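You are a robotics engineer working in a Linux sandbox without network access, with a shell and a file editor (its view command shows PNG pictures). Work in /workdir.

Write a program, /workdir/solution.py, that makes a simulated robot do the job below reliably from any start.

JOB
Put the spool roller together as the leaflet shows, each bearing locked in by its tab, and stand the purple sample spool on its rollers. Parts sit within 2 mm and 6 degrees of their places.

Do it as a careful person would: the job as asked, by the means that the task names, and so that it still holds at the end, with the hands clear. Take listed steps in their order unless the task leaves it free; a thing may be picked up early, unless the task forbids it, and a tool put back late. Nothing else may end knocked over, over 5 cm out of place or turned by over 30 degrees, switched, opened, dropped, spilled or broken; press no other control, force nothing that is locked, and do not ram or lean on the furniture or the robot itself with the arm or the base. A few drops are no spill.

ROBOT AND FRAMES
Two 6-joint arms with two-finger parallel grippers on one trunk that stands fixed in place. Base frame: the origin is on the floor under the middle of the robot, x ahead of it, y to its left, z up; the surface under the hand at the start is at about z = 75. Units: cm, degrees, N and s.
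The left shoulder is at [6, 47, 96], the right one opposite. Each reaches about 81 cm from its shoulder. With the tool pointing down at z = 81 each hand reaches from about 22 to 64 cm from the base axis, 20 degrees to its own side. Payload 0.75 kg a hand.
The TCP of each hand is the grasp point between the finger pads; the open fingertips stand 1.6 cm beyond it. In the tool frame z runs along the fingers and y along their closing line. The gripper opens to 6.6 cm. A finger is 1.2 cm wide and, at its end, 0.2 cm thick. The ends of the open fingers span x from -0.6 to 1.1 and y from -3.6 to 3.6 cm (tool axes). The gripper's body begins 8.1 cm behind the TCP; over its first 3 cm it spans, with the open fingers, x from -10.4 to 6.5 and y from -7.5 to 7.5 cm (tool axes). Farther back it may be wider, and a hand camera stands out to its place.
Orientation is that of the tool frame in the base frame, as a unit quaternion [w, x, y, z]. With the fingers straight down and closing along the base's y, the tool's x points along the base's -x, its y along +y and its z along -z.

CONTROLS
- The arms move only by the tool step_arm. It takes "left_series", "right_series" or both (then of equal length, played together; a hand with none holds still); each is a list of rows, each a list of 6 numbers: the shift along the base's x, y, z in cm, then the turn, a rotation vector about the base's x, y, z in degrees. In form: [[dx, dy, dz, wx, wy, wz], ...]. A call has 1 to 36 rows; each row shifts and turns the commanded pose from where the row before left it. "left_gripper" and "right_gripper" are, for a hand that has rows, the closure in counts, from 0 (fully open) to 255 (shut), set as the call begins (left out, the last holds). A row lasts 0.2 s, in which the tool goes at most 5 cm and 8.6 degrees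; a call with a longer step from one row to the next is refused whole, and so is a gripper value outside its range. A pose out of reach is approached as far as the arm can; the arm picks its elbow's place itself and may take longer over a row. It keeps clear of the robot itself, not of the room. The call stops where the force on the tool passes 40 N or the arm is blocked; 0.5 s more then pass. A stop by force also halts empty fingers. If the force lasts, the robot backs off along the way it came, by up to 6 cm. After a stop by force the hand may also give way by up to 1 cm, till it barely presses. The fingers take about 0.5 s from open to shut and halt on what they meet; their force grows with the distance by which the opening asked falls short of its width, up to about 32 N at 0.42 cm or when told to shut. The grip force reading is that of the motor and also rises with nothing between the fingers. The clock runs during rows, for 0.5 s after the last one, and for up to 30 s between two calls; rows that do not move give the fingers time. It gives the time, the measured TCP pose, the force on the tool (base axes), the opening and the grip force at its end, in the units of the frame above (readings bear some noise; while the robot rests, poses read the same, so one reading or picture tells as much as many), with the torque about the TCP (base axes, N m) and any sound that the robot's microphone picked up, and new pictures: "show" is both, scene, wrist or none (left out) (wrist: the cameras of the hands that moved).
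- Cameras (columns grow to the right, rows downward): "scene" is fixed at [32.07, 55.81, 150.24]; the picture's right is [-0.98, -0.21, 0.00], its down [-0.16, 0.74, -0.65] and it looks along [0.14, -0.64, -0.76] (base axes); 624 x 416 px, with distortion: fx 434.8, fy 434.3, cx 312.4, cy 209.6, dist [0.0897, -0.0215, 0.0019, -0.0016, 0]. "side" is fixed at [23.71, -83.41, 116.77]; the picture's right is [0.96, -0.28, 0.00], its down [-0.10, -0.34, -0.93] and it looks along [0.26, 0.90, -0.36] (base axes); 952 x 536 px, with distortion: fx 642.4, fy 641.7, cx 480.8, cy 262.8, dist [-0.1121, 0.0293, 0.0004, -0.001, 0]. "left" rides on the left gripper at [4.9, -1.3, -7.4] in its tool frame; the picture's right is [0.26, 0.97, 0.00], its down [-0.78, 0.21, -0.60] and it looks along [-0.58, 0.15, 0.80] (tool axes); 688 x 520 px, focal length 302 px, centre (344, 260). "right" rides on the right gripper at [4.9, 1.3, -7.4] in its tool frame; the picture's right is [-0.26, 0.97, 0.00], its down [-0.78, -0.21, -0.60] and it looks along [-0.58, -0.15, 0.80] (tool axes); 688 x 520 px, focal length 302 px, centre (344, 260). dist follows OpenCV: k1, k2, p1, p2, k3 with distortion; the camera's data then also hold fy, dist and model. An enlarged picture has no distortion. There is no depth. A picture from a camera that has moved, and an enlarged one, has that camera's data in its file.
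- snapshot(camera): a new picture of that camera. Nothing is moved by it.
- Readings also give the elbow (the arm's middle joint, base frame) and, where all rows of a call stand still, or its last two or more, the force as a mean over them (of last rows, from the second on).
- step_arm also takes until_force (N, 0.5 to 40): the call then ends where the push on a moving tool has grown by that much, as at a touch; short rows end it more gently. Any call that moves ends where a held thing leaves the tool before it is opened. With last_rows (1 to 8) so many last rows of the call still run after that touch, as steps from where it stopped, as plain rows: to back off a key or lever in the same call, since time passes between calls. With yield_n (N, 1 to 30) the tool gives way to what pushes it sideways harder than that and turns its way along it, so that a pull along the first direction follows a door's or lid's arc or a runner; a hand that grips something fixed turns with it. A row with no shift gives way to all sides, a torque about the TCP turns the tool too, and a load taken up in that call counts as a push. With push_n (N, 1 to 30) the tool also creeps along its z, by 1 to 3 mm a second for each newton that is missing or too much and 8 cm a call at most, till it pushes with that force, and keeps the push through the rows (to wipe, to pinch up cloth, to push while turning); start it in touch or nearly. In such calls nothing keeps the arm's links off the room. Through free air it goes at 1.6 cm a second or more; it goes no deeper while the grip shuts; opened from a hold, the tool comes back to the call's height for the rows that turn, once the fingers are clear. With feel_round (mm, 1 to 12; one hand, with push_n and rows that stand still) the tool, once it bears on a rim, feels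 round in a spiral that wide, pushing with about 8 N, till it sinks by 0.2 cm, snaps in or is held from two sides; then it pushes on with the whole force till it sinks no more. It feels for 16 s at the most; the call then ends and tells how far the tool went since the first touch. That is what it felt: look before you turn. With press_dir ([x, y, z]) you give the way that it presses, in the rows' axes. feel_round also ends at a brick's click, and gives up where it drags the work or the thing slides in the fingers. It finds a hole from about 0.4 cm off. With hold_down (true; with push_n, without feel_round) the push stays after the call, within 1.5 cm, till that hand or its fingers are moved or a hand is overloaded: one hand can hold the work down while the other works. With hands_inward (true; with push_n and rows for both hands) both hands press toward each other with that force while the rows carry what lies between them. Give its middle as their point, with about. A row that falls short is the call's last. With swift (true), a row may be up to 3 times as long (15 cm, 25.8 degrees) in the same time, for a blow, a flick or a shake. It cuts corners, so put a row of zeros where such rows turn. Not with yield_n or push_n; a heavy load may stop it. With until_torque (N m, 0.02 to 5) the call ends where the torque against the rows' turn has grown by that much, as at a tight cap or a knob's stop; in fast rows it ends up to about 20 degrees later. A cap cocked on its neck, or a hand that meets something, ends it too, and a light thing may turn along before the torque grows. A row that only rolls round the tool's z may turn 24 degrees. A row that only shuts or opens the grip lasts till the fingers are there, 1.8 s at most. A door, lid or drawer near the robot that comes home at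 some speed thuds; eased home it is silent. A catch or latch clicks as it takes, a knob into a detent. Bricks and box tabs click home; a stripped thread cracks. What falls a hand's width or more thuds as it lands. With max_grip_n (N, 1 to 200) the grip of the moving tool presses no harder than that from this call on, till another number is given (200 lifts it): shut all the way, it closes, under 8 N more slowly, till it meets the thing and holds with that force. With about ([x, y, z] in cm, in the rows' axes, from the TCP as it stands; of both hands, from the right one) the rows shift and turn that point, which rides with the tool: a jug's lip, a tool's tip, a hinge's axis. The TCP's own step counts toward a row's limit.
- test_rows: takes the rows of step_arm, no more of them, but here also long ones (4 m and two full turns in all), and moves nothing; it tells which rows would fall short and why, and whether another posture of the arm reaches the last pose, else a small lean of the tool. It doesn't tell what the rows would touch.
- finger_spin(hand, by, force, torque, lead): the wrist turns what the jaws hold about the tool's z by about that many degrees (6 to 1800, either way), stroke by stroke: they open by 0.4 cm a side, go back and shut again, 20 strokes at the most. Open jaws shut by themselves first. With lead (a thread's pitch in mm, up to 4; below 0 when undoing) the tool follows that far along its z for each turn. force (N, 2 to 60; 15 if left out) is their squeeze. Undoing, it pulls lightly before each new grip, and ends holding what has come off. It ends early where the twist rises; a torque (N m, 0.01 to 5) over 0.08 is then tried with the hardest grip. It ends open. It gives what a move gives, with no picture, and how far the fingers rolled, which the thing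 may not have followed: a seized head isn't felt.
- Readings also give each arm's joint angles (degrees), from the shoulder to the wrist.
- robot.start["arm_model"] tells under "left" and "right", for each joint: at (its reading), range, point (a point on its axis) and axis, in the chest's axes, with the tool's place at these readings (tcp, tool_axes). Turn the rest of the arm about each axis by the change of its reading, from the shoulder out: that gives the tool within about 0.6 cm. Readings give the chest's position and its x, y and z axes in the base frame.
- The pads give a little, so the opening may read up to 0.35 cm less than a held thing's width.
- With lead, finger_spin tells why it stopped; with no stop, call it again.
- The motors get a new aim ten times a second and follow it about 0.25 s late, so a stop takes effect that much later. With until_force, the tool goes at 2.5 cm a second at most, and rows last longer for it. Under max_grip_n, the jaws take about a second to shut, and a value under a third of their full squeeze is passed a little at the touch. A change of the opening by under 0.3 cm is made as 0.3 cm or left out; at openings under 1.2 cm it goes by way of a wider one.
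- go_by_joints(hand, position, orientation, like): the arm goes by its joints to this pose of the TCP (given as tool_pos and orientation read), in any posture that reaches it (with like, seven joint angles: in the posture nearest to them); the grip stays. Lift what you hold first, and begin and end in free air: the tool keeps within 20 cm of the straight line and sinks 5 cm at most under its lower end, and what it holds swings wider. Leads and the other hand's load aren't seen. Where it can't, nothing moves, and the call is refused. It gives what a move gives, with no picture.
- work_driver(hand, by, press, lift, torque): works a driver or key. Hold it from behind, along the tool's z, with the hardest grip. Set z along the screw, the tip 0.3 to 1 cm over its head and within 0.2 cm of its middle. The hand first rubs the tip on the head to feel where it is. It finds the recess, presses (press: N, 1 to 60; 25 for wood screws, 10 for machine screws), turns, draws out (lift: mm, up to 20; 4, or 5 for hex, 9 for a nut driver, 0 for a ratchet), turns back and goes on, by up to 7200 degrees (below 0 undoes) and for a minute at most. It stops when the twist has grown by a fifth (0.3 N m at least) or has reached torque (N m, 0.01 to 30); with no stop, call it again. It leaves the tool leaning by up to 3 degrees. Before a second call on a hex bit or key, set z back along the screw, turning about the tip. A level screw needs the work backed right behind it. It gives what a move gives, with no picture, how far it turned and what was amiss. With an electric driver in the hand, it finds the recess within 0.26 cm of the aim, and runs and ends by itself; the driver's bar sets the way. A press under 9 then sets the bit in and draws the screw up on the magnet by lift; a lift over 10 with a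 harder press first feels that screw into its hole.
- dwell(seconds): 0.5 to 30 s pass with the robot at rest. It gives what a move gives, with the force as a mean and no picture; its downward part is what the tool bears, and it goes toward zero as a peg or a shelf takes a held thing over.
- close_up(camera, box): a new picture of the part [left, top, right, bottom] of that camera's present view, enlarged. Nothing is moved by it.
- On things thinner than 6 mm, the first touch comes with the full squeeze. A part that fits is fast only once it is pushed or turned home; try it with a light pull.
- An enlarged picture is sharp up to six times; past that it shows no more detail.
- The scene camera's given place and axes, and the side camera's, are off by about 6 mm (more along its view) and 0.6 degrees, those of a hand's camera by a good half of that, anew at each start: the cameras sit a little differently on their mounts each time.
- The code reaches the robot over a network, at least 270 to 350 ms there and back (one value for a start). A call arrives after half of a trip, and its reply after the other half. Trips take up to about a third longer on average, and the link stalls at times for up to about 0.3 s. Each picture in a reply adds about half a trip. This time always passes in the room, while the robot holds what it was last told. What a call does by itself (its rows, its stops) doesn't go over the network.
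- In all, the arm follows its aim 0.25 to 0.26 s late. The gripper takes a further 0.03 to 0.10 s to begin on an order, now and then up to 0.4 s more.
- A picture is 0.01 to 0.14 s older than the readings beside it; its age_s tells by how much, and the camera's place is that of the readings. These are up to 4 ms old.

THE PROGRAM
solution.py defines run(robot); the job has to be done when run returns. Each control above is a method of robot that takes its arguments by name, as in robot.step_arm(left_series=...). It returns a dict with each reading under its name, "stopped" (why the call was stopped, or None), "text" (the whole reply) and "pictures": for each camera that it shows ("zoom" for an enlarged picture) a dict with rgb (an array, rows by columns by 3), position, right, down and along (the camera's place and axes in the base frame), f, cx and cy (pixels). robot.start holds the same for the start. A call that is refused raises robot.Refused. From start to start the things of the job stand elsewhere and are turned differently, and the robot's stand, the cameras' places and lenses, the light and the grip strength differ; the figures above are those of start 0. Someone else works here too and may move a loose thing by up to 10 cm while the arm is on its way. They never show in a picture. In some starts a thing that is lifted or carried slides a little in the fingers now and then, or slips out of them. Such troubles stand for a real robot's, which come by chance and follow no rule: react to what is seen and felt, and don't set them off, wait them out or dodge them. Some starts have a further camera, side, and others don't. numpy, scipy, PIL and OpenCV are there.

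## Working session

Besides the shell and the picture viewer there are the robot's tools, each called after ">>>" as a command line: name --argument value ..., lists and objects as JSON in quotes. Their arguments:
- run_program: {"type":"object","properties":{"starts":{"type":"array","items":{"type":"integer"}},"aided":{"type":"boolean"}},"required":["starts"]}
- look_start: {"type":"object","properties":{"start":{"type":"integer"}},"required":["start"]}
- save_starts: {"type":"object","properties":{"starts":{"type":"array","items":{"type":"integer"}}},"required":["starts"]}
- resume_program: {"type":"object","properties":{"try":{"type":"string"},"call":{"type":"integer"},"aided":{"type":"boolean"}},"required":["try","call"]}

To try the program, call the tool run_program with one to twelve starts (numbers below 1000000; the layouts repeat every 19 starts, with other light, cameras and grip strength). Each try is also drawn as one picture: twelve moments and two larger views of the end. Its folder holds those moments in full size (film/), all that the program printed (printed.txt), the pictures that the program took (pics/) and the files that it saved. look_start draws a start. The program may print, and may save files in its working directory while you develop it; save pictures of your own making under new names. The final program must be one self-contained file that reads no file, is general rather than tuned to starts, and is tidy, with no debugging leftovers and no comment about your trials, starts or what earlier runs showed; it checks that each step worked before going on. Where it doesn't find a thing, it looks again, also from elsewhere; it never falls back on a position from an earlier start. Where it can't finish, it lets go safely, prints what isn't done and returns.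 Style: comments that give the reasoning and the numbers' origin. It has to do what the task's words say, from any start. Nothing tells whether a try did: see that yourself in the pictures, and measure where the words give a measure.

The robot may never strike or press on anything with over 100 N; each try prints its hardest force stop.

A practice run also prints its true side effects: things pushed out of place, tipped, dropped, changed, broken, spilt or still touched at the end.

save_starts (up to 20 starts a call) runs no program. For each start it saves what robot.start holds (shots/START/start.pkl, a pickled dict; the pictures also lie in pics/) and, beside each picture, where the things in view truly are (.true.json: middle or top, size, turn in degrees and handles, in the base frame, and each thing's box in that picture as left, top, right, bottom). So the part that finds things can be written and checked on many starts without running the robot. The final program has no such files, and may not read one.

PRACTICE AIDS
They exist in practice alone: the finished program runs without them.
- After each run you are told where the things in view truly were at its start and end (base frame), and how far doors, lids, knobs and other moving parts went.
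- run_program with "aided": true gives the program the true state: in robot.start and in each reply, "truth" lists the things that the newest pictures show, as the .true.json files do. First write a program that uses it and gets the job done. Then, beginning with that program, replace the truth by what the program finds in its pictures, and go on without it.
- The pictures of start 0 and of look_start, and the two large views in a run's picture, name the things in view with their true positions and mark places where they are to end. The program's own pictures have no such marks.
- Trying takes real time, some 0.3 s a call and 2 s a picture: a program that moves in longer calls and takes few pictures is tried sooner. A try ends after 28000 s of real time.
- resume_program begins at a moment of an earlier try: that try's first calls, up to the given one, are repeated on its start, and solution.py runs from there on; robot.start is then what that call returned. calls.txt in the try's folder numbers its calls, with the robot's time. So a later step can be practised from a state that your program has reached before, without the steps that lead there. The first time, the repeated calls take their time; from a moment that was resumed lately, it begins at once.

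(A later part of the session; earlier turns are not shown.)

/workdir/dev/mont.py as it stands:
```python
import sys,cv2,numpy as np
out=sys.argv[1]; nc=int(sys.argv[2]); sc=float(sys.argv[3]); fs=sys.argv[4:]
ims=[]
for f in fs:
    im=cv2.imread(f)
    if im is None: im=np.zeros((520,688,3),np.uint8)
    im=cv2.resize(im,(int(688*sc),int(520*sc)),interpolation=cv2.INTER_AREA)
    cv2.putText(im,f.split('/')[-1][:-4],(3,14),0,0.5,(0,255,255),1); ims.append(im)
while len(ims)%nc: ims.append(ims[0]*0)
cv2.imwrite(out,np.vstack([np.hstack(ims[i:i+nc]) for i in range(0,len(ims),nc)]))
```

```bash
cd /workdir/dev; cat src/40_vision*; ls ../runs | tail -3; ls ../runs/058*/ | head -20
```

```text
# ----------------------------------------------------------------------------------------- Pictures
# Thresholds on colours and on the quality of a fit lie between the values that pictures of the
# parts give and those of their surroundings.

# What a fit may change after a search, whose steps are 12 degrees: all, or only what a floor leaves free.
LOOSE = spread([0.5, 0.5, 0.4, 6, 6, 6])
RESTING = spread([0.5, 0.5, 0.1, 0.1, 0.1, 6])
# The hues of frames, guide, tabs and spool in degrees, wide enough for the cameras' colour casts.
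ORANGE, GREEN, BLUE, PURPLE = (4, 32), (100, 155), (205, 247), (247, 305)
# The share of a model's edge points that a true fit lays on edges; a chance fit stays under 0.6.
SURE = 0.7


def camera_pose(raw):
    return pose(rotvec(np.array([raw['right'], raw['down'], raw['along']], float).T), raw['position'])


class View:
    """What a hand camera sees from a pose; f and centre are those of the picture, in pixels."""

    def __init__(self, camera, f=FOCAL, centre=VIEW / 2):
        self.camera, self.f, self.centre = camera, f, centre

    def project(self, points):
        p = carry(inv(self.camera), points)
        return p[..., :2] / np.maximum(p[..., 2:], 0.1) * self.f + self.centre

    def rays(self, pixels):
        flat = (np.asarray(pixels) - self.centre) / self.f
        return np.concatenate([flat, np.ones(flat.shape[:-1] + (1,))], -1) @ self.camera[:3, :3].T

    def on_level(self, pixels, z):
        """Where the rays of these pixels meet that height."""
        rays = self.rays(pixels)
        return self.camera[:3, 3] + rays * (z - self.camera[2, 3]) / np.minimum(rays[..., 2:], -1e-3)

    def sighted(self, kind, point, floor, rests):
        """A part's poses on a floor, at every 12 degrees of heading, with its middle on the sight line to point."""
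        poses = stood_at((0, 0, floor), rests, 12)
        middles = [carry(T, kind.shape.centre) for T in poses]
        return [shifted(T, self.on_level(self.project(point), at[2]) - at) for T, at in zip(poses, middles)]

    def scale(self, point):
        """Pixels a centimetre at that place."""
        return self.f / max(1.0, (point - self.camera[:3, 3]) @ self.camera[:3, 2])

    def hidden(self, points, others):
        """Which points lie behind one of the others, a list of (shape, pose)."""
        hidden = np.zeros(len(points), bool)
        for shape, T in others:
            back = inv(T)
            hidden |= shape.hides(carry(back, self.camera[:3, 3]), carry(back, points))
        return hidden

    def outline(self, shape, T, others=(), most=2000):
        """The edge points in view, their pixels and the edges' normals in the picture."""
        points, tangents, outward = (a[::1 + len(a) // most] for a in shape.edges(carry(inv(T), self.camera[:3, 3])))
        # An edge is tested for hiding 0.3 mm outside the body, so that it does not hide itself.
        outside, ahead, points = (carry(T, p) for p in (points + 0.03 * outward, points + 1e-3 * tangents, points))
        pixels = self.project(points)
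        along = self.project(ahead) - pixels
        # An edge that points at the camera has no direction to speak of.
        seen = np.linalg.norm(along, axis=1) > 0.25e-3 * self.scale(carry(T, shape.centre))
        seen &= (pixels > 3).all(1) & (pixels < VIEW - 4).all(1)
        seen[seen] = ~self.hidden(outside[seen], [(shape, T), *others])
        return points[seen], pixels[seen], unit(along[seen])[:, ::-1] * [-1, 1]

    def in_view(self, shape, T, others):
        """The share of the shape's outline that is in the picture and not hidden by others."""
        points, _, outward = shape.edges(carry(inv(T), self.camera[:3, 3]))
        points = carry(T, (points + 0.03 * outward)[::3])
        points = points[~self.hidden(points, [(shape, T)])]
        pixels = self.project(points)
        share = np.mean((pixels > 3).all(1) & (pixels < VIEW - 4).all(1) & ~self.hidden(points, others))
        # Seen edge on, a bearing is a mirror between two lines; its face shows well from 25 degrees on.
        return share * min(1.0, self.facing(shape, T) / 0.42)

    def facing(self, shape, T):
        """The sine of the angle under which the shape's face is seen; 1 if it shows well from all sides."""
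        return 1.0 if shape.face is None else abs(T[:3, :3] @ shape.face @ unit(T[:3, 3] - self.camera[:3, 3]))


class Picture(View):
    """A hand camera's picture, with the camera's true pose and the fingers in front of it."""

    def __init__(self, raw, camera, fingers):
        super().__init__(camera, raw['f'], np.array([raw['cx'], raw['cy']]))
        self.rgb, self.fingers = raw['rgb'], fingers
        # The root evens out the contrast of edges on dark and on bright things.
        self.image = np.sqrt(self.rgb.astype(np.float32) + 4)

    def steps(self, pixels, normals, reach, kind):
        """Places and strengths of the colour steps along each normal, within reach pixels."""
        offsets = np.arange(-reach, reach + 1.0)
        lines = pixels[:, None] + offsets[:, None] * normals[:, None] - 0.5
        # Three lines side by side average out the grain, which is left with slopes under 0.07.
        along = (normals[:, ::-1] * [1, -1])[:, None]
        profile = sum(cv2.remap(self.image, (lines + k * along).astype(np.float32), None, cv2.INTER_LINEAR,
                                borderMode=cv2.BORDER_REPLICATE) for k in (-1.7, 0, 1.7)) / 3
        slope = np.linalg.norm(gaussian_filter1d(profile, 1.0, axis=1, order=1, mode='nearest'), axis=2)
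        left, middle, right = slope[:, :-2], slope[:, 1:-1], slope[:, 2:]
        # A parabola through three slopes gives a step's place to a fraction of a pixel.
        exact = 0.5 * (left - right) / np.minimum(left - 2 * middle + right, -1e-6)
        peak = (middle > left) & (middle >= right) & (middle > 0.07)
        strengths = np.minimum(middle, 0.8) * peak
        if kind and kind.colour in (GREEN, BLUE):
            # Where a small part's colour ends, it is the part's edge and not one behind it.
            inside = cv2.remap(self.colour(kind), lines.astype(np.float32), None, cv2.INTER_LINEAR)
            inside = np.pad(inside, ((0, 0), (2, 2)), 'edge')
            strengths *= 1 + 1.5 * np.abs(inside[:, 6:] - inside[:, :-6])
        return offsets[1:-1] + np.clip(exact, -0.5, 0.5), strengths

    def fit(self, shape, T, cov, others=(), reach=10.0, kind=None):
        """Lay the shape's edges on the picture's, with T and cov as what is known beforehand.

        Gives the pose, what the picture tells of it (an information matrix) and the share of
        the edge points that lie on an edge.
        """
        known, prior = T, np.linalg.inv(cov)
        info, share = np.zeros((6, 6)), 0.0
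        # Each point takes the strongest step within a width that shrinks to the blur of an edge.
        for width in np.geomspace(reach, 1.2, 2 + round(2.5 * math.log(reach))):
            points, pixels, normals = self.outline(shape, T, others)
            if len(points) < 12:
                return T, np.zeros((6, 6)), 0.0
            # J: how far a nudge of the shape moves each point along its normal, in pixels.
            p = carry(inv(self.camera), points)
            pull = np.c_[normals, -(normals * p[:, :2]).sum(1) / p[:, 2]] * self.f / p[:, 2:]
            pull = pull @ self.camera[:3, :3].T
            J = np.c_[pull, np.cross(points - T[:3, 3], pull) * RAD]
            places, strengths = self.steps(pixels, normals, int(2.5 * width) + 3, kind)
            off, step, rows = apart(T, known), np.zeros(6), np.arange(len(J))
            for _ in range(5):
                weights = strengths * np.exp(-0.5 * ((places - (J @ step)[:, None]) / width) ** 2)
                best = weights.argmax(1)
                weight, place = weights[rows, best] / width ** 2, places[rows, best]
                info = J.T @ (J * weight[:, None])
                step = np.linalg.solve(info + prior, J.T @ (weight * place) - prior @ off)
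            T = nudge(T, step)
            share = np.mean((np.abs(place - J @ step) < 1.5) & (strengths[rows, best] > 0.1))
        return T, info, share

    @functools.lru_cache(8)
    def maps(self, kind, shrink):
        """How well the picture shows an edge in each of eight directions, and the kind's colour."""
        small = cv2.resize(self.image, None, fx=shrink, fy=shrink, interpolation=cv2.INTER_AREA)
        dx, dy = (cv2.Sobel(small, cv2.CV_32F, a, 1 - a) / 8 for a in (1, 0))
        maps = []
        for turn in np.arange(8) * np.pi / 8:
            across = np.linalg.norm(dx * math.cos(turn) + dy * math.sin(turn), axis=2)
            along = np.linalg.norm(dx * math.sin(turn) - dy * math.cos(turn), axis=2)
            edge = np.clip((across - 1.2 * along) / 0.35, 0, 1)
            # Widened, as the poses searched are coarse; less the local mean, so that clutter scores nothing.
            maps.append(cv2.blur(cv2.dilate(edge, np.ones((3, 3))), (3, 3)) - 0.5 * cv2.blur(edge, (15, 15)))
        maps.append(cv2.resize(self.colour(kind), small.shape[1::-1], interpolation=cv2.INTER_AREA))
        return np.array(maps, np.float32)

    @functools.lru_cache(8)
    def colour(self, kind):
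        """Where the picture has the colour of this kind of part, from 0 to 1."""
        smooth = cv2.blur(self.rgb, (3, 3))
        hue, saturation, value = cv2.split(cv2.cvtColor(smooth, cv2.COLOR_RGB2HSV_FULL).astype(np.float32))
        # Most of a picture is bench or tray, so its 85th percentile of brightness stands for the light.
        if kind.colour == 'black':
            return np.float32(value < 0.55 * np.percentile(value, 85))
        if kind.colour == 'white':
            # The bench and the trays are yellowish, whatever the camera's colour cast.
            blue, bright = (smooth[..., 2] + 12.0) / (smooth[..., 1] + 12.0), value > 0.5 * np.percentile(value, 85)
            return np.float32(np.clip((blue - np.median(blue[bright])) / 0.05, 0, 1) * bright * (saturation < 90))
        if kind.colour == 'red':
            # A seal is so dark in the shade that only a lead of red over equal green and blue is left.
            red, green, blue = cv2.split(smooth.astype(np.float32))
            return np.clip((red - green - 1.5 * np.abs(green - blue) - 1) / (0.35 * red + 4), 0, 1)
        low, high = kind.colour
        hued = ((hue * 360 / 256 - low) % 360 < high - low) & (value > 20)
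        if kind.colour == ORANGE:
            # The floor of the room is orange too, but paler; a frame is that pale only in bright glare.
            return np.float32(hued * np.clip((saturation - 150 + 0.7 * np.maximum(value - 175, 0)) / 40, 0, 1))
        # Glare pales a face, so a bright one needs less saturation.
        return np.float32(hued & (saturation > 110 - 0.25 * value))

    def spots(self, kind, T, others=()):
        """The pixels at which a part at T must show its colour; a face seen under 12 degrees shows none."""
        points = carry(T, kind.spots if self.facing(kind.shape, T) > 0.2 else kind.spots[:0])
        pixels = self.project(points[~self.hidden(points, [*others] + [(kind.shape, T)] * kind.painted)])
        return pixels[((pixels > 0) & (pixels < VIEW - 1)).all(1)]

    def coloured(self, kind, T, others=(), unseen=0.0):
        """The share of those spots that have the colour, or unseen if they are hidden."""
        x, y = self.spots(kind, T, others).astype(int).T
        return self.colour(kind)[y, x].mean() if len(x) > 2 else unseen

    def spill(self, kind, T, others):
        """How much of a band 1.5 mm outside the part's silhouette has its colour too."""
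        _, pixels, normals = self.outline(kind.shape, T, others, 300)
        width = max(3.0, 0.15 * self.scale(carry(T, kind.shape.centre)))
        band = np.vstack([pixels + width * normals, pixels - width * normals])
        band = band[((band > 0) & (band < VIEW - 1)).all(1)]
        alike = [(kind.shape, T), *self.fingers] + [body for body in others if body[0] is kind.shape]
        x, y = band[~self.hidden(self.camera[:3, 3] + 99 * self.rays(band), alike)].astype(int).T
        return self.colour(kind)[y, x].sum() / (len(x) + 1)

    def steely(self, T, others):
        """Whether a bearing at T shows both steel rings: in green they are five times as bright as the seal."""
        face = 0.37 * np.sign(T[:3, 1] @ (self.camera[:3, 3] - T[:3, 3]))
        points = np.vstack([carry(T, lift('y', polygon(0, radius, 32), face)) for radius in (0.5, 0.76, 1.01)])
        x, y = np.clip(self.project(points), 0, VIEW - 1).astype(int).T
        inner, seal, outer = cv2.blur(self.rgb, (3, 3))[y, x, 1].reshape(3, -1) + 8.0
        seen = ~self.hidden(points, others).reshape(3, -1).any(0)
        return seen.any() and np.median((np.minimum(inner, outer) / seal)[seen]) > 2

    def right_way_round(self, T, others):
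        """Above 0 if a base at T has its ends right, below 0 if swapped, and 0 if the picture shows neither.

        Only the square hole tells them apart: it is at most a quarter as bright as the top beside it.
        """
        points = np.array([(HOLE_X + x, y, BASE_TOP) for y in (-0.25, 0.25, -1.1, 1.1) for x in (-0.25, 0, 0.25)])
        votes = 0
        for side, flip in zip((1, -1), FLIPS):
            spots = carry(T @ flip, points)
            pixels = self.project(spots)
            if ((pixels > 0) & (pixels < VIEW - 1)).all() and not self.hidden(spots, others).any():
                x, y = pixels.astype(int).T
                hole, top = np.median(self.rgb[y, x].mean(1).reshape(2, -1), axis=1) + 4
                votes += side * (int(hole < 0.5 * top) - int(hole > 0.75 * top))
        return votes

    def merit(self, kind, fit, others):
        """How good a fit is: edges alone can't tell a face of a part from the whole of it."""
        T, _, share = fit
        return share + 0.3 * self.coloured(kind, T, others) - 0.5 * self.spill(kind, T, others)

    def search(self, kind, poses, reach, others=()):
        """These poses with scores, each shifted by up to reach cm to where edges and colour agree."""
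        shape = kind.shape
        scale = self.scale(carry(poses[0], shape.centre))
        # Scales come in steps of a quarter, so that the maps of one serve several searches.
        shrink = min(1.0, 1.25 ** round(math.log(kind.detail / scale, 1.25)))
        maps = self.maps(kind, shrink)
        r = math.ceil(reach * scale * shrink)
        limit = np.array(maps.shape[:0:-1]) - 1
        windows = np.lib.stride_tricks.sliding_window_view(np.pad(maps, ((0, 0), (r, r), (r, r))),
                                                           (2 * r + 1, 2 * r + 1), axis=(1, 2))
        found = []
        for T in poses:
            _, pixels, normals = self.outline(shape, T, others, 250)
            spots = self.spots(kind, T, others)
            if len(pixels) < 25:
                continue
            ways = np.round(np.arctan2(normals[:, 1], normals[:, 0]) / (np.pi / 8)).astype(int) % 8
            (x, y), (u, v) = (np.clip(p * shrink, 0, limit).astype(int).T for p in (pixels, spots))
            score = windows[ways, y, x].sum(0) / (len(x) + 8) + 0.5 * windows[8, v, u].sum(0) / (len(u) + 1)
            shift = (np.array(np.unravel_index(score.argmax(), score.shape)[::-1]) - r) / shrink
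            middle = carry(T, shape.centre)
            found.append((score.max(), shifted(T, self.on_level(self.project(middle) + shift, middle[2]) - middle)))
        return sorted(found, key=lambda f: -f[0])

    def candidates(self, kind):
        """The pixels at which such a part is likely: where its colour gathers."""
        height = TRAY_FLOOR + kind.height / 2
        scale = self.scale(self.on_level(self.centre, height))
        amount = cv2.GaussianBlur(self.colour(kind), (0, 0), min(25.0, 0.25 * kind.shape.radius * scale))
        pixels = []
        # The strongest first, and each blanks out a part's size round it; seals compete with many reddish specks.
        for _ in range(120):
            y, x = np.unravel_index(amount.argmax(), amount.shape)
            if amount[y, x] < kind.least_colour:
                break
            pixels.append(np.array([x, y]))
            size = kind.shape.radius * self.scale(self.on_level(pixels[-1], height))
            cv2.circle(amount, (int(x), int(y)), max(3, int(0.9 * size)), 0, -1)
        return pixels

    def best_fit(self, kind, starts, covs, others):
        """The best fit from several poses under each of covs; the first of those has the benefit of the doubt."""
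        shape, fits = kind.shape, []
        for T, (rank, cov) in itertools.product(starts, enumerate(covs)):
            fit = self.fit(shape, T, cov, others, np.clip(0.3 * self.scale(carry(T, shape.centre)), 4, 14), kind)
            fits.append((self.merit(kind, fit, others) - 0.05 * rank, fit))
        T, info, share = max(fits, key=lambda f: f[0])[1]
        # The model is good to 0.1 mm at best, and the size of a thing tells its distance only to 1 %.
        sight = np.r_[carry(T, shape.centre) - self.camera[:3, 3], 0, 0, 0]
        return T, blurred(info, spread([0.01] * 3 + [0.1] * 3) + np.outer(sight, sight) * 0.01 ** 2), share

    def match(self, kind, poses, reach, others, tries=4):
        """Search round these poses and fit the best few."""
        found = [T for _, T in self.search(kind, poses, reach, self.fingers)[:tries]]
        fit = self.best_fit(kind, found + poses[:1], (RESTING, LOOSE), others)
        if kind is not BEARING:
            return fit
        # A bearing may lean on something, and its seal looks the same if it tilts as far the other way.
        T, sight = fit[0], unit(fit[0][:3, 3] - self.camera[:3, 3])
        face = carry(T, -0.35 * np.sign(T[:3, 1] @ sight) * Y)
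        other = self.best_fit(kind, [about(face, 180 * sight) @ T], [LOOSE], others)
        return other if self.merit(kind, other, others) > self.merit(kind, fit, others) + 0.05 else fit

    def shows(self, kind, T, share, others, view):
        """Whether a fit is to be believed: by its edges, its colour and how much of the part is in view."""
        # Seen along its axis the spool shows no purple, but no chance fit of so large a thing is that good.
        coloured, spill = self.coloured(kind, T, others, kind is SPOOL and share > 0.85), self.spill(kind, T, others)
        # Steel and the guide's glossy ring mirror what is round them and so lack some edges;
        # a colour that ends just at the outline makes up for that.
        clean = (kind in (BEARING, GUIDE) and coloured > 0.9
                 and (spill < 0.05 or (kind is BEARING and self.steely(T, others))))
        # Tabs and guide are so plain that a wrong pose can fit inside them; their colour then spills over.
        return (share >= SURE - 0.08 * clean and self.in_view(kind.shape, T, others) >= view
                and coloured >= (0.25 if kind.painted else 0.45) and (kind.colour not in (GREEN, BLUE) or spill < 0.2))


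058_start258
058_start259
058_start260
../runs/058_start249/:
calls.txt
cp_0.pkl
cp_103.pkl
cp_127.pkl
cp_159.pkl
cp_194.pkl
cp_233.pkl
cp_270.pkl
cp_299.pkl
cp_331.pkl
cp_371.pkl
cp_402.pkl
cp_436.pkl
cp_495.pkl
cp_534.pkl
cp_575.pkl
cp_620.pkl
cp_687.pkl
cp_717.pkl
```

```bash
cd /workdir/runs/058_start250; grep -n "" log.txt | sed -n '/guide/p' | head -60 | cut -c1-220; ls p14*.jpg p15*.jpg
```

```text
7:  scan left [42. 14. 78.] t 40 cpu 2 ['frame', 'spool', 'base', 'tab', 'guide', 'roller', 'bearing']
9:  scan right [ 42. -18.  78.] t 47 cpu 3 ['spool', 'base', 'tab', 'guide', 'roller', 'bearing']
37:  scan right [ 31.26 -39.93  76.4 ] t 194 cpu 20 ['base', 'tab', 'guide', 'roller', 'bearing']
45:  scan right [ 31.42 -27.93  76.4 ] t 206 cpu 33 ['base', 'tab', 'guide', 'roller', 'bearing']
48:  recognise left guide YES [31.51 29.83 77.71] sp 0.02 sh 0.63 vw 0.85 col 1.00 p015_rec_guide_y
453:== CP 765 build_in guide t 1754 cpu 165 pics 191
454:  look guide True [31.57 29.44 78.6 ] [ 0.07 -0.41  0.9  -0.46 -0.31  1.4 ] sp 0.00 sh 0.64 vw 1.00 col 0.93 p141_look_guide
455: take 768 left guide cost 1.5 w 1.00 gap 1.90 lean 1 [31.57 29.44 78.6 ]
483:Trying again: the guide has slid
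485:== CP 815 build_in guide t 1859 cpu 172 pics 199
486:Trying again: the guide sits badly in the fingers
488:== CP 816 build_in guide t 1861 cpu 172 pics 199
489:Trying again: the guide sits badly in the fingers
491: put_down 816 guide [ 31.58 -22.01  75.4 ]
493:  look guide True [37.63 24.92 77.78] [ 0.03  1.62  0.27 17.2  -0.65  0.6 ] sp 0.00 sh 0.88 vw 0.62 col 1.00 p149_look_guide
494:== CP 826 build_in guide t 1882 cpu 174 pics 201
495:  look guide True [37.61 23.09 77.7 ] [ -0.05  -2.49  -0.18 -16.64   0.64   1.26] sp 0.08 sh 0.82 vw 0.67 col 1.00 p150_look_guide
496: take 829 left guide cost 2.2 w 1.00 gap 1.90 lean 15 [37.61 23.09 77.7 ]
499:Trying again: the fingers shut to the wrong width for the guide
501:== CP 837 build_in guide t 1905 cpu 175 pics 204
503:  look guide True [37.71 23.79 77.7 ] [ 0.11  0.7   0.   -0.01 -0.24 -0.94] sp 0.09 sh 0.84 vw 0.74 col 1.00 p152_look_guide
504: take 841 left guide cost 2.2 w 1.00 gap 1.90 lean 15 [37.71 23.79 77.7 ]
507:Trying again: the fingers shut to the wrong width for the guide
509:== CP 850 build_in guide t 1928 cpu 177 pics 207
510:  look guide True [38.02 24.08 77.83] [-0.16  0.28  0.18 -0.27 11.91  1.2 ] sp 0.08 sh 0.78 vw 1.00 col 1.00 p154_look_guide
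511:  look guide True [38.18 23.36 78.1 ] [ 0.08 -0.59  0.3   3.19  2.13 -0.66] sp 0.08 sh 0.88 vw 1.00 col 1.00 p155_look_guide
512: take 858 left guide cost 1.9 w 1.00 gap 1.90 lean 14 [38.18 23.36 78.1 ]
515:Trying again: the fingers shut to the wrong width for the guide
517:== CP 869 build_in guide t 1982 cpu 179 pics 212
518:  look guide True [38.38 23.79 78.51] [ 0.13  0.47  0.43  1.16  1.64 -0.11] sp 0.08 sh 0.87 vw 1.00 col 1.00 p157_look_guide
519: take 872 left guide cost 2.3 w 1.00 gap 1.90 lean 19 [38.38 23.79 78.51]
522:Trying again: the fingers shut to the wrong width for the guide
538:== CP 879 build_in guide t 1999 cpu 181 pics 215
540:undone {'guide': 1, 'spool': 1}
p140_sits.jpg
p141_look_guide.jpg
p142_lastlook.jpg
p143_hold.jpg
p144_asm.jpg
p145_hold.jpg
p146_asm.jpg
p147_hold.jpg
p148_hold.jpg
p149_look_guide.jpg
p150_look_guide.jpg
p151_lastlook.jpg
p152_look_guide.jpg
p153_lastlook.jpg
p154_look_guide.jpg
p155_look_guide.jpg
p156_lastlook.jpg
p157_look_guide.jpg
p158_lastlook.jpg
```

```bash
cd /workdir/dev; cat src/50_kinds*; cat dbg.py | head -120
```

```text
# --------------------------------------------------------------------------- Parts and their grasps

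class Kind:
    """A kind of part: its shape, its colour and the ways in which it can rest on a floor.

    Each of rests is a turn from upright, and the heading after which it looks the same. detail is
    the pixels a centimetre that a search needs to tell its edges apart. least_colour is how much
    of a patch of its size has its colour at the least. layings are the ways in which it may be
    let go on a floor, where those are not its rests; leanings are turns in which it may lean on something.
    """

    def __init__(self, name, shape, rests, colour, detail, spots=None, least_colour=0.3, layings=None, leanings=()):
        self.name, self.shape, self.colour, self.detail = name, shape, colour, detail
        self.least_colour, self.height = least_colour, shape.high[2] - shape.low[2]
        # The colour shows at spots on the surface or, if the part is all of that colour, throughout.
        grid = np.random.default_rng(0).uniform(shape.low, shape.high, (1000, 3))
        self.inside = grid[shape.distance(grid) < -0.05][:60]
        self.painted = spots is not None
        self.spots = spots if self.painted else self.inside
        self.rests, self.layings, self.leanings = ([(self.on_floor(turn), period) for turn, period in ways]
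                                                   for ways in (rests, layings or rests, [(t, 360) for t in leanings]))

    def on_floor(self, turn):
        """The part so turned, with its middle over the origin and its lowest point level with it."""
        return pose(turn, -np.r_[(rot(turn) @ self.shape.centre)[:2], carry(pose(turn), self.shape.skin)[:, 2].min()])

    def settled(self, T, floor):
        """The pose nearest to T in which the part rests on that floor."""
        up = T[:3, :3] @ min((rest[2, :3] for rest, _ in self.rests), key=lambda up: angle(up, T[2, :3]))
        T = about(carry(T, self.shape.centre), unit(np.cross(up, UP)) * angle(up, UP)) @ T
        return shifted(T, UP * (floor - carry(T, self.shape.points)[:, 2].min()))

    def overlaps(self, T, bodies):
        """Whether the part at T would share much of its room with one of the bodies."""
        return any(np.mean(shape.distance(carry(inv(U) @ T, self.inside)) < 0) > 0.3 for shape, U in bodies)


def stood_at(place, rests, step):
    """A part's poses at a place on a floor, in each of these rests and at every step of heading."""
    return [pose((0, 0, yaw), place) @ rest for rest, period in rests for yaw in np.arange(0, period, step)]


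def tilts(axis, *angles):
    return [axis * turn for turn in angles]


# A fit catches an edge from 3 mm off, so the leanings of a large part lie closer than those of a small one.
FRAME = Kind('frame', frame_shape(), [((0, 0, 0), 360), ((90, 0, 0), 360), ((-90, 0, 0), 360)], ORANGE, 7,
             leanings=tilts(X, -72, -54, -36, -18, 18, 36, 54, 72) + tilts(Y, -30, -15, 15, 30))
ROLLER = Kind('roller', roller_shape(), [((0, 0, 0), 180)], 'white', 9, leanings=tilts(X, *range(12, 80, 12)))
# Only the narrow seals of a bearing are red, and only the filament of the spool is purple; when
# the spool lies flat, its flange leaves just a strip of that in view.
BEARING = Kind('bearing', bearing_shape(), [((0, 0, 0), 180), ((90, 0, 0), 1)], 'red', 18,
               np.vstack([lift('y', polygon(0, 0.76, 16), y) for y in (-0.36, 0.36)]), 0.04, leanings=tilts(X, 30, 60))
SPOOL = Kind('spool', spool_shape(), [((0, 0, 0), 180), ((90, 0, 0), 1)], PURPLE, 5,
             np.vstack([lift('y', polygon(0, 5.75, 24), y) for y in (-1.4, 0, 1.4)]), 0.08,
             leanings=tilts(X, *range(10, 90, 10)))
# A tab lies on its head and the end of its blade, the guide on its ring and its foot; hence the odd angles.
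# A tab is not stood on its blade or its head; let go halfway from there, it falls onto its side.
TAB = Kind('tab', tab_shape(), [((79.3, 0, 0), 360), ((0, 0, 0), 180), ((180, 0, 0), 180)], BLUE, 12,
           layings=[(turn, 360) for turn in tilts(X, 79.3, 45, 125)], leanings=tilts(X, 27, 53, 105, 130, 155))
GUIDE = Kind('guide', guide_shape(), [((0, 0, 0), 180), ((0, 90, 0), 360), ((84, 0, 0), 360)], GREEN, 12,
             leanings=tilts(X, 28, 56, 110, 135) + tilts(Y, 30, 60, 115, 140))
BASE = Kind('base', base_shape(), [((0, 0, 0), 360)], 'black', 6)
# The leaflet's list, with what is easiest to recognise first: known parts explain what hides the rest.
PARTS = {FRAME: 2, SPOOL: 1, BASE: 1, TAB: 4, GUIDE: 1, ROLLER: 2, BEARING: 4}

# What is fixed on the two trays, as obstacles: (shape, x, y), from the holder of the tray's frame and with
# y toward its middle. Both have rails for a roller and holders for two bearings and two tabs, in mirror
# image; the left one has the guide's holder besides, the right one the spool's rails.
FRAME_HOLDER = holder_shape(5.25, 0.6, 0.3, 0.8)
TRAY, TRAY_Y = tray_shape(), 13.02
ON_BOTH = [(FRAME_HOLDER, 0, 0), (TRAY, 0, TRAY_Y), (rails_shape(0.85, 1.25, 3.5, 0.25), 6.2, 9.02),
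           *[(holder_shape(0.8, 0.37, 0.3, 0.35), x, 6.02) for x in (0, -5)],
           *[(holder_shape(1.53, 0.18, 0.3, 0.8), x, 10.82) for x in (0, -5.5)]]
FIXTURES = [[(shape, pose(at=(x * side, y, 0))) for shape, x, y in ON_BOTH + [own]]
            for side, own in ((1, (holder_shape(0.57, 0.68, 0.28, 0.67), 0, 21.02)),
                              (-1, (rails_shape(2.35, 2.85, 3.0, 0.5), 0, 21.82)))]


def grasp_pose(point, closing, ahead, depth):
    """The tool's pose with the middle of its pads on point and its tips depth beyond that."""
    R = np.array([np.cross(closing, ahead), closing, ahead]).T
    return pose(R, point - R @ (PAD_X, 0, 1.6 - depth))


# The tool's pose in the part's axes, the part's width there, the fingers' gap on the way in, a cost, and
# the turns of the part under which it serves too. Costs only rank choices; 1 is about as bad as
# leaning the hand by 30 degrees.
Grasp = collections.namedtuple('Grasp', 'pose width gap cost turns', defaults=[[np.eye(4)]])
# The turns that leave a part as it is: end for end, and for a round one about its axis as well.
FLIPS = [np.eye(4), pose((0, 0, 180))]
SPINS = [pose((0, spin, 0)) @ flip for spin in range(-180, 180, 12) for flip in FLIPS]


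def fan(point, closing, width, depth, leans, cost=0.0, slacks=(0.9, 0.5), ahead=-UP, flipped=0.0):
    """Grasps on one pair of faces that lean about the closing line, the camera on either side.

    The fingers open wider than the part by one of slacks; a narrow one is for tight places.
    """
    return [Grasp(grasp_pose(np.array(point), m * closing, rot(closing * lean) @ ahead, depth), width, width + slack,
                  cost + 1.5 * i + flipped * (m < 0))
            for lean in leans for m in (1, -1) for i, slack in enumerate(slacks)]


def under(turns, *fans):
    """The grasps of these fans, to be taken under any of the turns."""
    return [grasp._replace(turns=turns) for grasps in fans for grasp in grasps]


# Points and widths come from the shapes; depths keep the tips off the floor and off what the part goes into.
GRASPS = {
    # The base is twice as wide as the fingers open, so they go into its slots and take the rib between.
    BASE: (fan((0, 0, 1.0), Y, 6.06, 0.3, (0, -15, 15), 0, [0.54])
           + fan((0, 0, 1.15), Y, 6.06, 0.25, (-30, 30, -42, 42), 0, [0.54])),
    # By the plate between the rails, or over plate and a rail. One that lies flat is taken with the fingers
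    # in its slots, by the middle or by an end; or else, for a relay, from top to foot or by a cradle's ends.
    FRAME: (fan((0, 0, 4.4), Y, 1.13, 0.55, [0], 0, [1.2]) + fan((0, 0, 4.75), Y, 1.13, 0.45, (-12, 12), 0.5, [1.2])
            + [g for x in (-1.45, 1.45) for g in fan((x, 0.31, 4.5), Y, 1.76, 0.6, (-35, -20, 20, 35), 1.5, [1.2])]
            + [g for x, width, cost in ((0, 5.17, 4), (-4.3, 1.78, 6), (4.3, 1.78, 6))
               for g in fan((x, 0, 4.7), X, width, 0.35, (-60, -45, -30, 30, 45, 60), cost, [0.4])]
            + [g for x in (-1.5, 0, 1.5) for m in (-1, 1)
               for g in fan((x, -0.2 * m, 2.5), UP, 5.0, 0.3, (-25, 0, 25), 4 + abs(x), ahead=m * Y)]
            + [g for x in (-SEAT_X, SEAT_X) for g in fan((x, 1.55, 2.35), X, 3.8, 0.35, (-50, -75, -105), 8, [0.9])]),
    # By its body; one that lies along a wall, by the flanges' outer faces above the stubs.
    ROLLER: under(SPINS, fan((0, 0, 0), X, 1.8, 0.45, (0, 12, 24, 36)), fan((0, 0, 0.95), Y, 6.0, 0.3, [0], 6, [0.6])),
    # By the outer half of the rim and from outside, so that the fingers clear the rails; the rest is for relays.
    BEARING: under(SPINS, fan((0, 0.5, 0), X, 2.2, 0.35, (-25, -32), flipped=5),
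                   fan((0, 0.4, 0), X, 2.2, 0.25, (-45, -55), 2), fan((0, 0, 0.5), Y, 0.7, 0.3, [0], 1),
                   fan((0, 0.15, 0), X, 2.2, 0.3, (-90, -75), 3)),
    # By the head's ends or its faces. One that lies in a tight place is also taken by the head's top
    # and ledge, or by the blade; one that stands on its head by the blade's end.
    TAB: under(FLIPS, fan((0, 0, 3.1), X, 2.2, 0.35, (0, 15)), fan((0, 0, 3.25), X, 2.2, 0.25, (30, 40, 50, 60)),
               fan((0, 0, 3.35), X, 2.2, 0.25, (75, 90, 105)), fan((0, 0, 3.35), X, 2.2, 0.25, [116], 1, [0.9]),
               fan((0, 0, 3.0), Y, 1.2, 0.4, (0, 15, 30), 0.3),
               *[fan((0.3 * np.sign(lean), 0.17 + 0.5 * abs(math.sin(lean * RAD)), 3.0),
                     UP, 1.2, 0, [lean], 2, [1.0], -Y) for lean in (-35, -20, 0, 20, 35)],
               fan((0, 0, 1.8), X, 3.0, 0.2, (-15, 15), 3, ahead=-Y),
               fan((0, 0, 1.8), X, 3.0, 0.05, (-30, 30, -45, 45), 3, ahead=-Y),
               fan((0, 0, 0.6), X, 3.0, 0.4, (0, 20, 40), 3, ahead=UP),
               fan((0, 0, 0.6), Y, 0.3, 0.4, (0, 25), 4, [1.2], ahead=UP)),
    # By the ring's faces or its rim; on one that lies, the pads keep higher.
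    GUIDE: under(FLIPS, fan((0, 0, 3.75), X, 1.0, 0.6, (0, 15, 30, 45)),
                 fan((0, 0, 3.6), Y, 2.0, 0.35, (0, 15, 30, 45), 1),
                 fan((0, 0, 3.6), X, 1.0, 0.35, (60, 75, 90, 110), 1),
                 fan((0.25, 0, 3.6), Y, 2.0, 0.25, (32, 45, 60, 75, 90, 110), 2)),
    # Across both flanges near the top, so that it hangs; one that lies flat, from its hub to its rim.
    SPOOL: (under(FLIPS, fan((0, 0, 5.4), Y, 5.0, 0.9, (0, 15, 30, 42), 0, [1.6]))
            + under(SPINS, fan((4.65, 2.3, 0), X, 4.0, 0.8, (-50, -40, 40, 50), 10, [1.4], ahead=-Y))),
}


class Thing:
    """A part at pose T. Once it is built in, seat is its pose on the base. tried are the tool poses that took it."""

    def __init__(self, kind, T):
        self.kind, self.shape, self.T, self.seat = kind, kind.shape, T, None
        self.tried = []

    @property
    def centre(self):
        return carry(self.T, self.shape.centre)


def joined(kind, members):
    """Several (shape, pose) as a kind of their own, to be sought by the colour of kind."""
    group = copy.copy(kind)
    group.shape = Group(members)
    group.spots = np.vstack([np.zeros((0, 3))] + [carry(T, kind.spots) for shape, T in members if shape is kind.shape])
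    return group


import pickle, time
np.set_printoptions(precision=2, suppress=True, linewidth=170)
def draw(pic,items,others=(),im=None,col=(0,255,0)):
    if im is None: im=np.uint8((pic.rgb[:,:,::-1]/255.)**.75*255).copy()
    for shape,T in items:
        P,u,n=pic.outline(shape,T,others)
        for p,m in zip(u-0.5,n):
            t=np.array([m[1],-m[0]])*1.2
            cv2.line(im,tuple(np.int32((p-t)*16)),tuple(np.int32((p+t)*16)),col,1,cv2.LINE_AA,4)
    return im
def heading(T): return math.atan2(T[1,0],T[0,0])/RAD
```

```bash
cd /workdir/runs/058_start250; sed -n 453,540p log.txt | cut -c1-200; python3 ../../dev/mont.py /tmp/m.png 4 0.6 p015* p141* p142* p143* p144* p145* p147* p148* p149* p150* p151* p152*
```

```text
== CP 765 build_in guide t 1754 cpu 165 pics 191
  look guide True [31.57 29.44 78.6 ] [ 0.07 -0.41  0.9  -0.46 -0.31  1.4 ] sp 0.00 sh 0.64 vw 1.00 col 0.93 p141_look_guide
 take 768 left guide cost 1.5 w 1.00 gap 1.90 lean 1 [31.57 29.44 78.6 ]
  last look 0.93 p142_lastlook
  shut 0.93
  took gap 0.93 miss [ 0.    0.01 -0.09  0.16 -0.    0.  ]
  hold 780 True [-0.22  0.06  0.29 -2.58 -4.5  -0.25] raw [-0.2   0.05  0.25 -2.65 -4.56 -0.18] lean 0  sp 0.00 sh 0.72 vw 0.65 col 0.81 p143_hold
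  assembly 782 left True [ 0.04 -0.09 -0.01  0.09  0.25  0.16] z 75.00 whole 0.73 sp 0.39 sh 0.77 vw 0.28 col 0.76 p144_asm
  straight_in 783
     glide 785 [-0.06 -0.08  1.18 -0.09  0.19 -0.01] F [-0.9 -0.2  0.8]
     glide 786 [-0.03 -0.18  0.84 -0.51 -0.04  0.05] F [-0.2 -0.4  4.4]
     press 787 [-0.03 -0.19  0.81 -0.59 -0.11  0.04] F [-0.2 -0.5  4. ]
     glide 789 [-0.04 -0.11  1.59 -0.26 -0.14 -0.08] F [-1.2  1.1  8.7]
     glide 790 [ 0.08 -0.34  1.55 -0.83 -0.37 -0.09] F [-0.8 -0.3 12.2]
     press 791 [-0.07 -0.07  0.65 -0.1  -0.13 -0.11] F [ 0.2 -1.6  2.3]
  hold 793 True [-0.05 -0.03  0.01  0.44 -0.24 -0.97] raw [-0.06 -0.03  0.03  0.45 -0.22 -0.99] lean 5  sp 0.00 sh 0.78 vw 0.65 col 0.85 p145_hold
  assembly 795 left True [-0.09  0.22 -0.   -0.04  0.05 -0.06] z 75.00 whole 0.76 sp 0.39 sh 0.70 vw 0.28 col 0.90 p146_asm
     glide 798 [ 0.15 -0.02  1.62 -0.53 -0.2  -0.01] F [-2.8  5.2  4.2]
     glide 799 [ 0.19 -0.25  1.6  -1.02 -0.35 -0.02] F [-2.8  3.9 12.9]
     press 800 [ 0.19 -0.29  1.59 -1.02 -0.35 -0.02] F [ 0.9 -2.7  8.1]
     glide 802 [ 0.    0.07  1.59 -0.45 -0.11  0.06] F [-0.3 -0.9  6.4]
     glide 803 [ 0.12 -0.29  1.56 -1.36 -0.49 -0.04] F [-0.3 -0.9  9.9]
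     press 804 [ 0.12 -0.3   1.55 -1.36 -0.49 -0.04] F [ 2.8 -4.1  7.1]
     glide 806 [-0.03 -0.01  1.55 -0.22 -0.19  0.07] F [0.4 0.4 7.1]
     glide 807 [ 0.05 -0.34  1.5  -1.04 -0.5  -0.02] F [-0.1 -0.3  9.3]
     press 808 [ 0.05 -0.36  1.5  -1.04 -0.5  -0.02] F [ 0.3 -0.9  7.4]
     glide 810 [ 0.06 -0.2   1.54 -0.46 -0.28 -0.16] F [-3.5  5.7  3. ]
     glide 811 [ 0.21 -0.53  1.47 -1.28 -0.58 -0.02] F [ 0.7 -2.3 11.3]
     press 812 [ 0.18 -0.53  1.47 -1.2  -0.5  -0.02] F [ 0.  -0.8  5.3]
  hold 814 False [ -2.29   0.16  -0.38  -1.38 -32.28   1.28] raw [-0.1  -0.1  -0.11  1.43  0.31 -0.64] lean 5 (np.float64(0.87), np.float64(1.03)) sp 0.00 sh 0.57 vw 0.62 col 0.52 p147_hold
Trying again: the guide has slid
  recover 814 [(0.93, array([33.07,  5.9 , -1.93,  1.68,  4.06,  7.52]))]
== CP 815 build_in guide t 1859 cpu 172 pics 199
Trying again: the guide sits badly in the fingers
  recover 815 [(0.93, array([33.01,  5.92, -4.95,  1.7 ,  3.97,  7.43]))]
== CP 816 build_in guide t 1861 cpu 172 pics 199
Trying again: the guide sits badly in the fingers
  recover 816 [(0.93, array([32.94,  5.85, -7.95,  1.75,  3.8 ,  7.36]))]
 put_down 816 guide [ 31.58 -22.01  75.4 ]
  hold 818 True [-0.09  0.06  0.21 -0.24  0.39 -0.15] raw [-0.13  0.07  0.29 -0.22  0.56 -0.14] lean 37  sp 0.00 sh 0.87 vw 0.59 col 1.00 p148_hold
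  look guide True [37.63 24.92 77.78] [ 0.03  1.62  0.27 17.2  -0.65  0.6 ] sp 0.00 sh 0.88 vw 0.62 col 1.00 p149_look_guide
== CP 826 build_in guide t 1882 cpu 174 pics 201
  look guide True [37.61 23.09 77.7 ] [ -0.05  -2.49  -0.18 -16.64   0.64   1.26] sp 0.08 sh 0.82 vw 0.67 col 1.00 p150_look_guide
 take 829 left guide cost 2.2 w 1.00 gap 1.90 lean 15 [37.61 23.09 77.7 ]
  last look 0.78 p151_lastlook
  shut 0.00
Trying again: the fingers shut to the wrong width for the guide
  recover 836 [(1.9, array([-0.  ,  0.01,  0.15, -0.15,  0.09, -0.14]))]
== CP 837 build_in guide t 1905 cpu 175 pics 204
  take_aim 837 left q [ 41.53  26.46  97.68  -9.38  68.74 141.16] slack [ 0.26 -0.58 -0.46  0.02  0.17 -0.34] sag [-0.09  0.2  -0.47 -0.08  0.14 -0.09]
  look guide True [37.71 23.79 77.7 ] [ 0.11  0.7   0.   -0.01 -0.24 -0.94] sp 0.09 sh 0.84 vw 0.74 col 1.00 p152_look_guide
 take 841 left guide cost 2.2 w 1.00 gap 1.90 lean 15 [37.71 23.79 77.7 ]
  last look 0.90 p153_lastlook
  shut 0.00
Trying again: the fingers shut to the wrong width for the guide
  recover 849 [(1.9, array([ 0.14, -0.1 , -0.11,  0.3 ,  0.19, -0.02]))]
== CP 850 build_in guide t 1928 cpu 177 pics 207
  look guide True [38.02 24.08 77.83] [-0.16  0.28  0.18 -0.27 11.91  1.2 ] sp 0.08 sh 0.78 vw 1.00 col 1.00 p154_look_guide
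  look guide True [38.18 23.36 78.1 ] [ 0.08 -0.59  0.3   3.19  2.13 -0.66] sp 0.08 sh 0.88 vw 1.00 col 1.00 p155_look_guide
 take 858 left guide cost 1.9 w 1.00 gap 1.90 lean 14 [38.18 23.36 78.1 ]
  last look 0.95 p156_lastlook
  shut 0.00
Trying again: the fingers shut to the wrong width for the guide
  recover 868 [(1.9, array([ 0.08,  0.03, -0.03,  0.22, -0.05, -0.04]))]
== CP 869 build_in guide t 1982 cpu 179 pics 212
  look guide True [38.38 23.79 78.51] [ 0.13  0.47  0.43  1.16  1.64 -0.11] sp 0.08 sh 0.87 vw 1.00 col 1.00 p157_look_guide
 take 872 left guide cost 2.3 w 1.00 gap 1.90 lean 19 [38.38 23.79 78.51]
  last look 0.95 p158_lastlook
  shut 0.00
Trying again: the fingers shut to the wrong width for the guide
Traceback (most recent call last):
  File "solution.py", line 2804, in finish
    try: f()
         ~^^
  File "solution.py", line 2660, in work
    self.recover(in_a_row)
    ~~~~~~~~~~~~^^^^^^^^^^
  File "solution.py", line 2759, in g
    if before: before(self,*a,**k)
               ~~~~~~^^^^^^^^^^^^^
  File "solution.py", line 2811, in _abort
    if NF[0]>0 and (NF[0]>9 or n>6 or b.robot.t>4300): raise KeyboardInterrupt('dev abort')
                                                       ^^^^^^^^^^^^^^^^^^^^^^^^^^^^^^^^^^^^
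KeyboardInterrupt: dev abort

== CP 879 build_in guide t 1999 cpu 181 pics 215
  recover 879 [(1.9, array([ 0.07,  0.16,  0.23, -0.28,  0.22, -0.01]))]
undone {'guide': 1, 'spool': 1}
```

View /tmp/m.png

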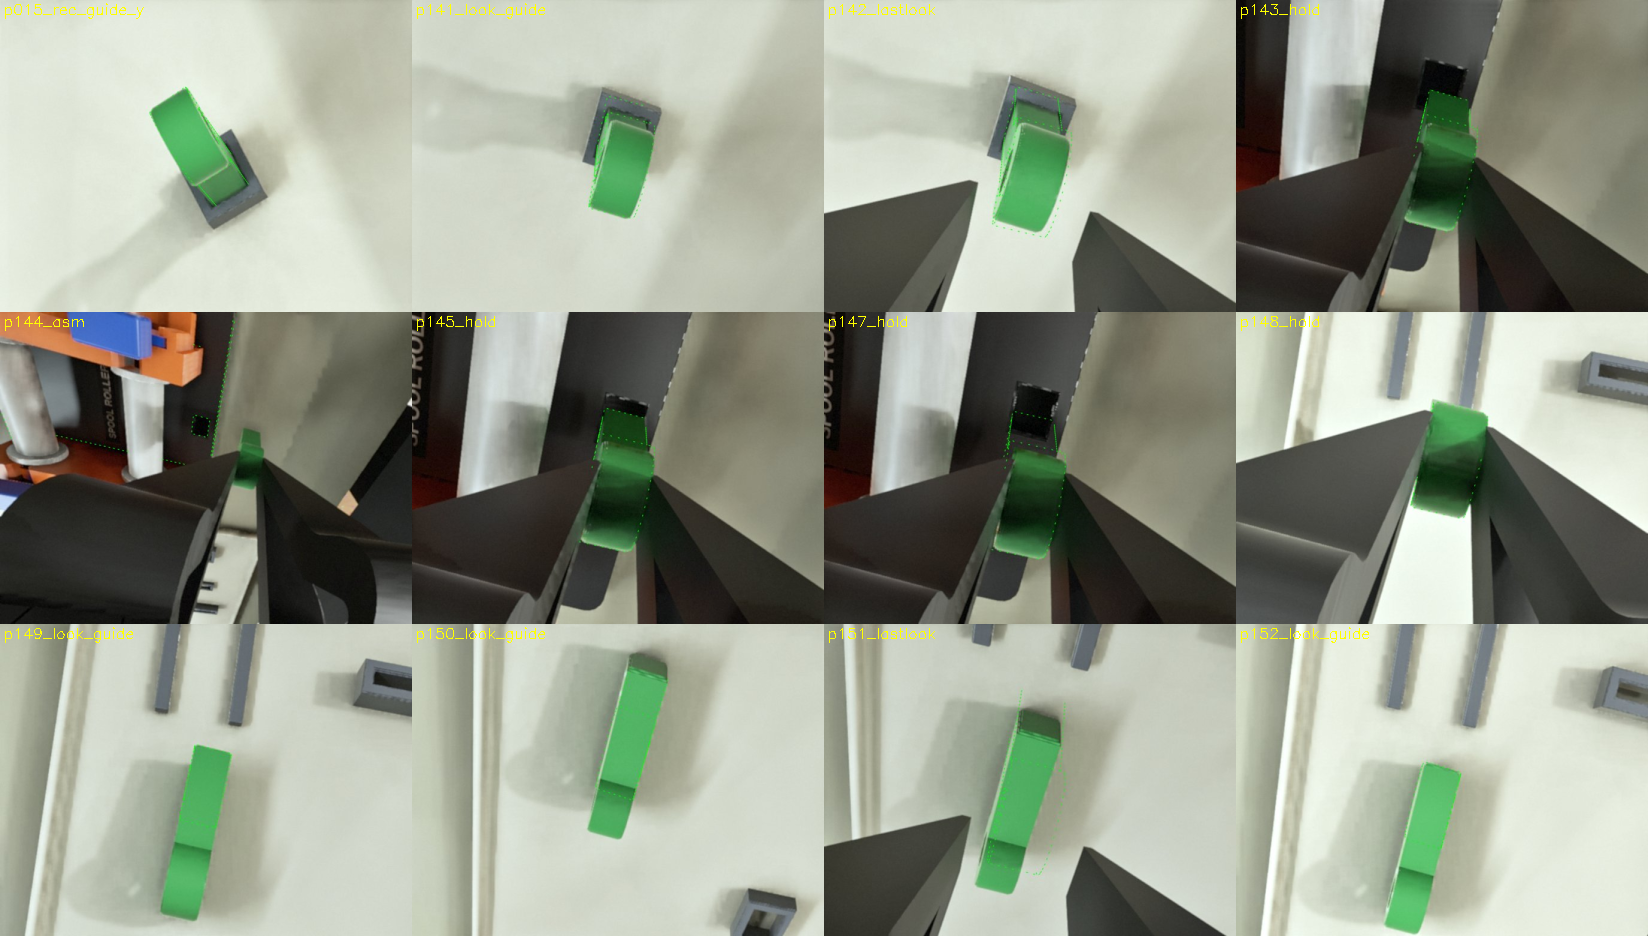

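```bash
cd /workdir/dev; grep -n "\.face\b\|facing\|face=" src/*; grep -n "def guide_shape" -A14 src/20_shapes.py; grep -n "def bearing_shape" -A12 src/20_shapes.py; cat t25.py; cat ld.py
```

```text
src/20_shapes.py:238:    s.face = Y
src/40_vision.py:76:        return share * min(1.0, self.facing(shape, T) / 0.42)
src/40_vision.py:78:    def facing(self, shape, T):
src/40_vision.py:80:        return 1.0 if shape.face is None else abs(T[:3, :3] @ shape.face @ unit(T[:3, 3] - self.camera[:3, 3]))
src/40_vision.py:184:        points = carry(T, kind.spots if self.facing(kind.shape, T) > 0.2 else kind.spots[:0])
src/85_hands.py:200:        if View(arm.tool @ arm.mount).facing(thing.shape, thing.T) > 0.2 and not self.look(arm, thing, 1.2):
src/90_job.py:104:    def facing(self, thing):
src/90_job.py:445:                arm = self.facing(thing)
src/90_job.py:467:        """Push two facing bearings in with both hands at once, so that the base stays where it is."""
src/90_job.py:499:                self.inspect(self.facing(place.thing), place)
src/90_job.py:521:                return functools.partial(self.inspect, self.facing(place.thing), place)
255:def guide_shape():
256-    """Origin under the post; the ring's axis lies along x."""
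257-    s = Shape(0.15)
258-    s.box(-0.5, 0.5, -0.6, 0.6, 0, 2.9)
259-    s.cylinder('x', (0, 3.6), 1.0, -0.5, 0.5, cut=drum('x', (0, 3.6), 0.45, -1, 1))
260-    for x in (-0.5, 0.5):
261-        s.circle('x', (0, 3.6), 0.45, x)
262-    return s.done()
263-
264-
265-def base_shape():
266-    """Origin under the middle; the slots run along x, and the square hole lies at -x."""
267-    s = Shape(0.3)
268-    s.box(-6.6, 6.6, -6.5, 6.5, 0, SLOT_FLOOR, edges=False)
269-    for m in (-1, 1):
235:def bearing_shape():
236-    """A bearing about the y axis, with the rims of its red seals."""
237-    s = Shape(0.15)
238-    s.face = Y
239-    s.cylinder('y', (0, 0), 1.1, -0.35, 0.35, cut=drum('y', (0, 0), 0.4, -1, 1))
240-    for y, radius in itertools.product((-0.35, 0.35), (0.4, 0.6, 0.925)):
241-        s.circle('y', (0, 0), radius, y, drawn=True)
242-    return s.done()
243-
244-
245-def roller_shape():
246-    """Body, flanges and stubs about the y axis."""
247-    s = Shape(0.2)
from ld import *
import time,glob
cps=sorted(int(f.split('_')[-1][:-4]) for f in glob.glob('/workdir/runs/055_start235/cp_*.pkl'))
b=load('055_start235',cps[-1]); b.foot.thing=b.all(BASE)[0]
f=min(b.loose(ROLLER),key=lambda t:norm(t.centre-b.base.centre)); print(f.centre)
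goals=[b.base.T@p.T for p in b.groups[1] if not p.thing]
t=time.time()
tk=takes(b,[f]); print(len(tk),[(round(t.cost,1),t.arm.name,t.grasp.width) for t in tk])
print(best_plan(b,tk,goals))
p,s=relay_plan(b,[f],goals); print(p and (p.cost,p.arm.name,p.grasp.width),s,time.time()-t)
import sys,json,glob; sys.path.insert(0,'/workdir/dev')
exec(open('/workdir/dev/lib.py').read()); exec(open('/workdir/dev/dbg.py').read())
_src=open('/workdir/dev/dev.py').read(); exec(_src[:_src.index('def wrap')])
START=pickle.load(open('/workdir/shots/0/start.pkl','rb'))
class R: start=START; n=0; Refused=KeyError
def load(run,cp): return restore(Job,R(),f'/workdir/runs/{run}/cp_{cp}.pkl')
def pic(arm,run,n,gap=None):
    p,=glob.glob(f'/workdir/runs/{run}/pics/{n}_*.json'); raw=json.load(open(p)); raw['rgb']=cv2.imread(p[:-4]+'png')[:,:,::-1].copy()
    arm.q=arm.solve(shifted(camera_pose(raw),arm.skew)@inv(arm.drawn_mount))
    if gap: arm.gap=gap
    return Picture(raw,arm.tool@arm.mount,arm.fingers()+arm.load(arm.tool))
def picno(run,n):
    k=sum(1 for l in open(f'/workdir/runs/{run}/calls.txt') if l.split()[0].isdigit() and int(l.split()[0])<=n and l.split()[-1] in('close_up','snapshot'))
    return sorted((f.split('/')[-1].split('_')[0] for f in glob.glob(f'/workdir/runs/{run}/pics/*.json') if '/000_' not in f),key=int)[k-1]
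```

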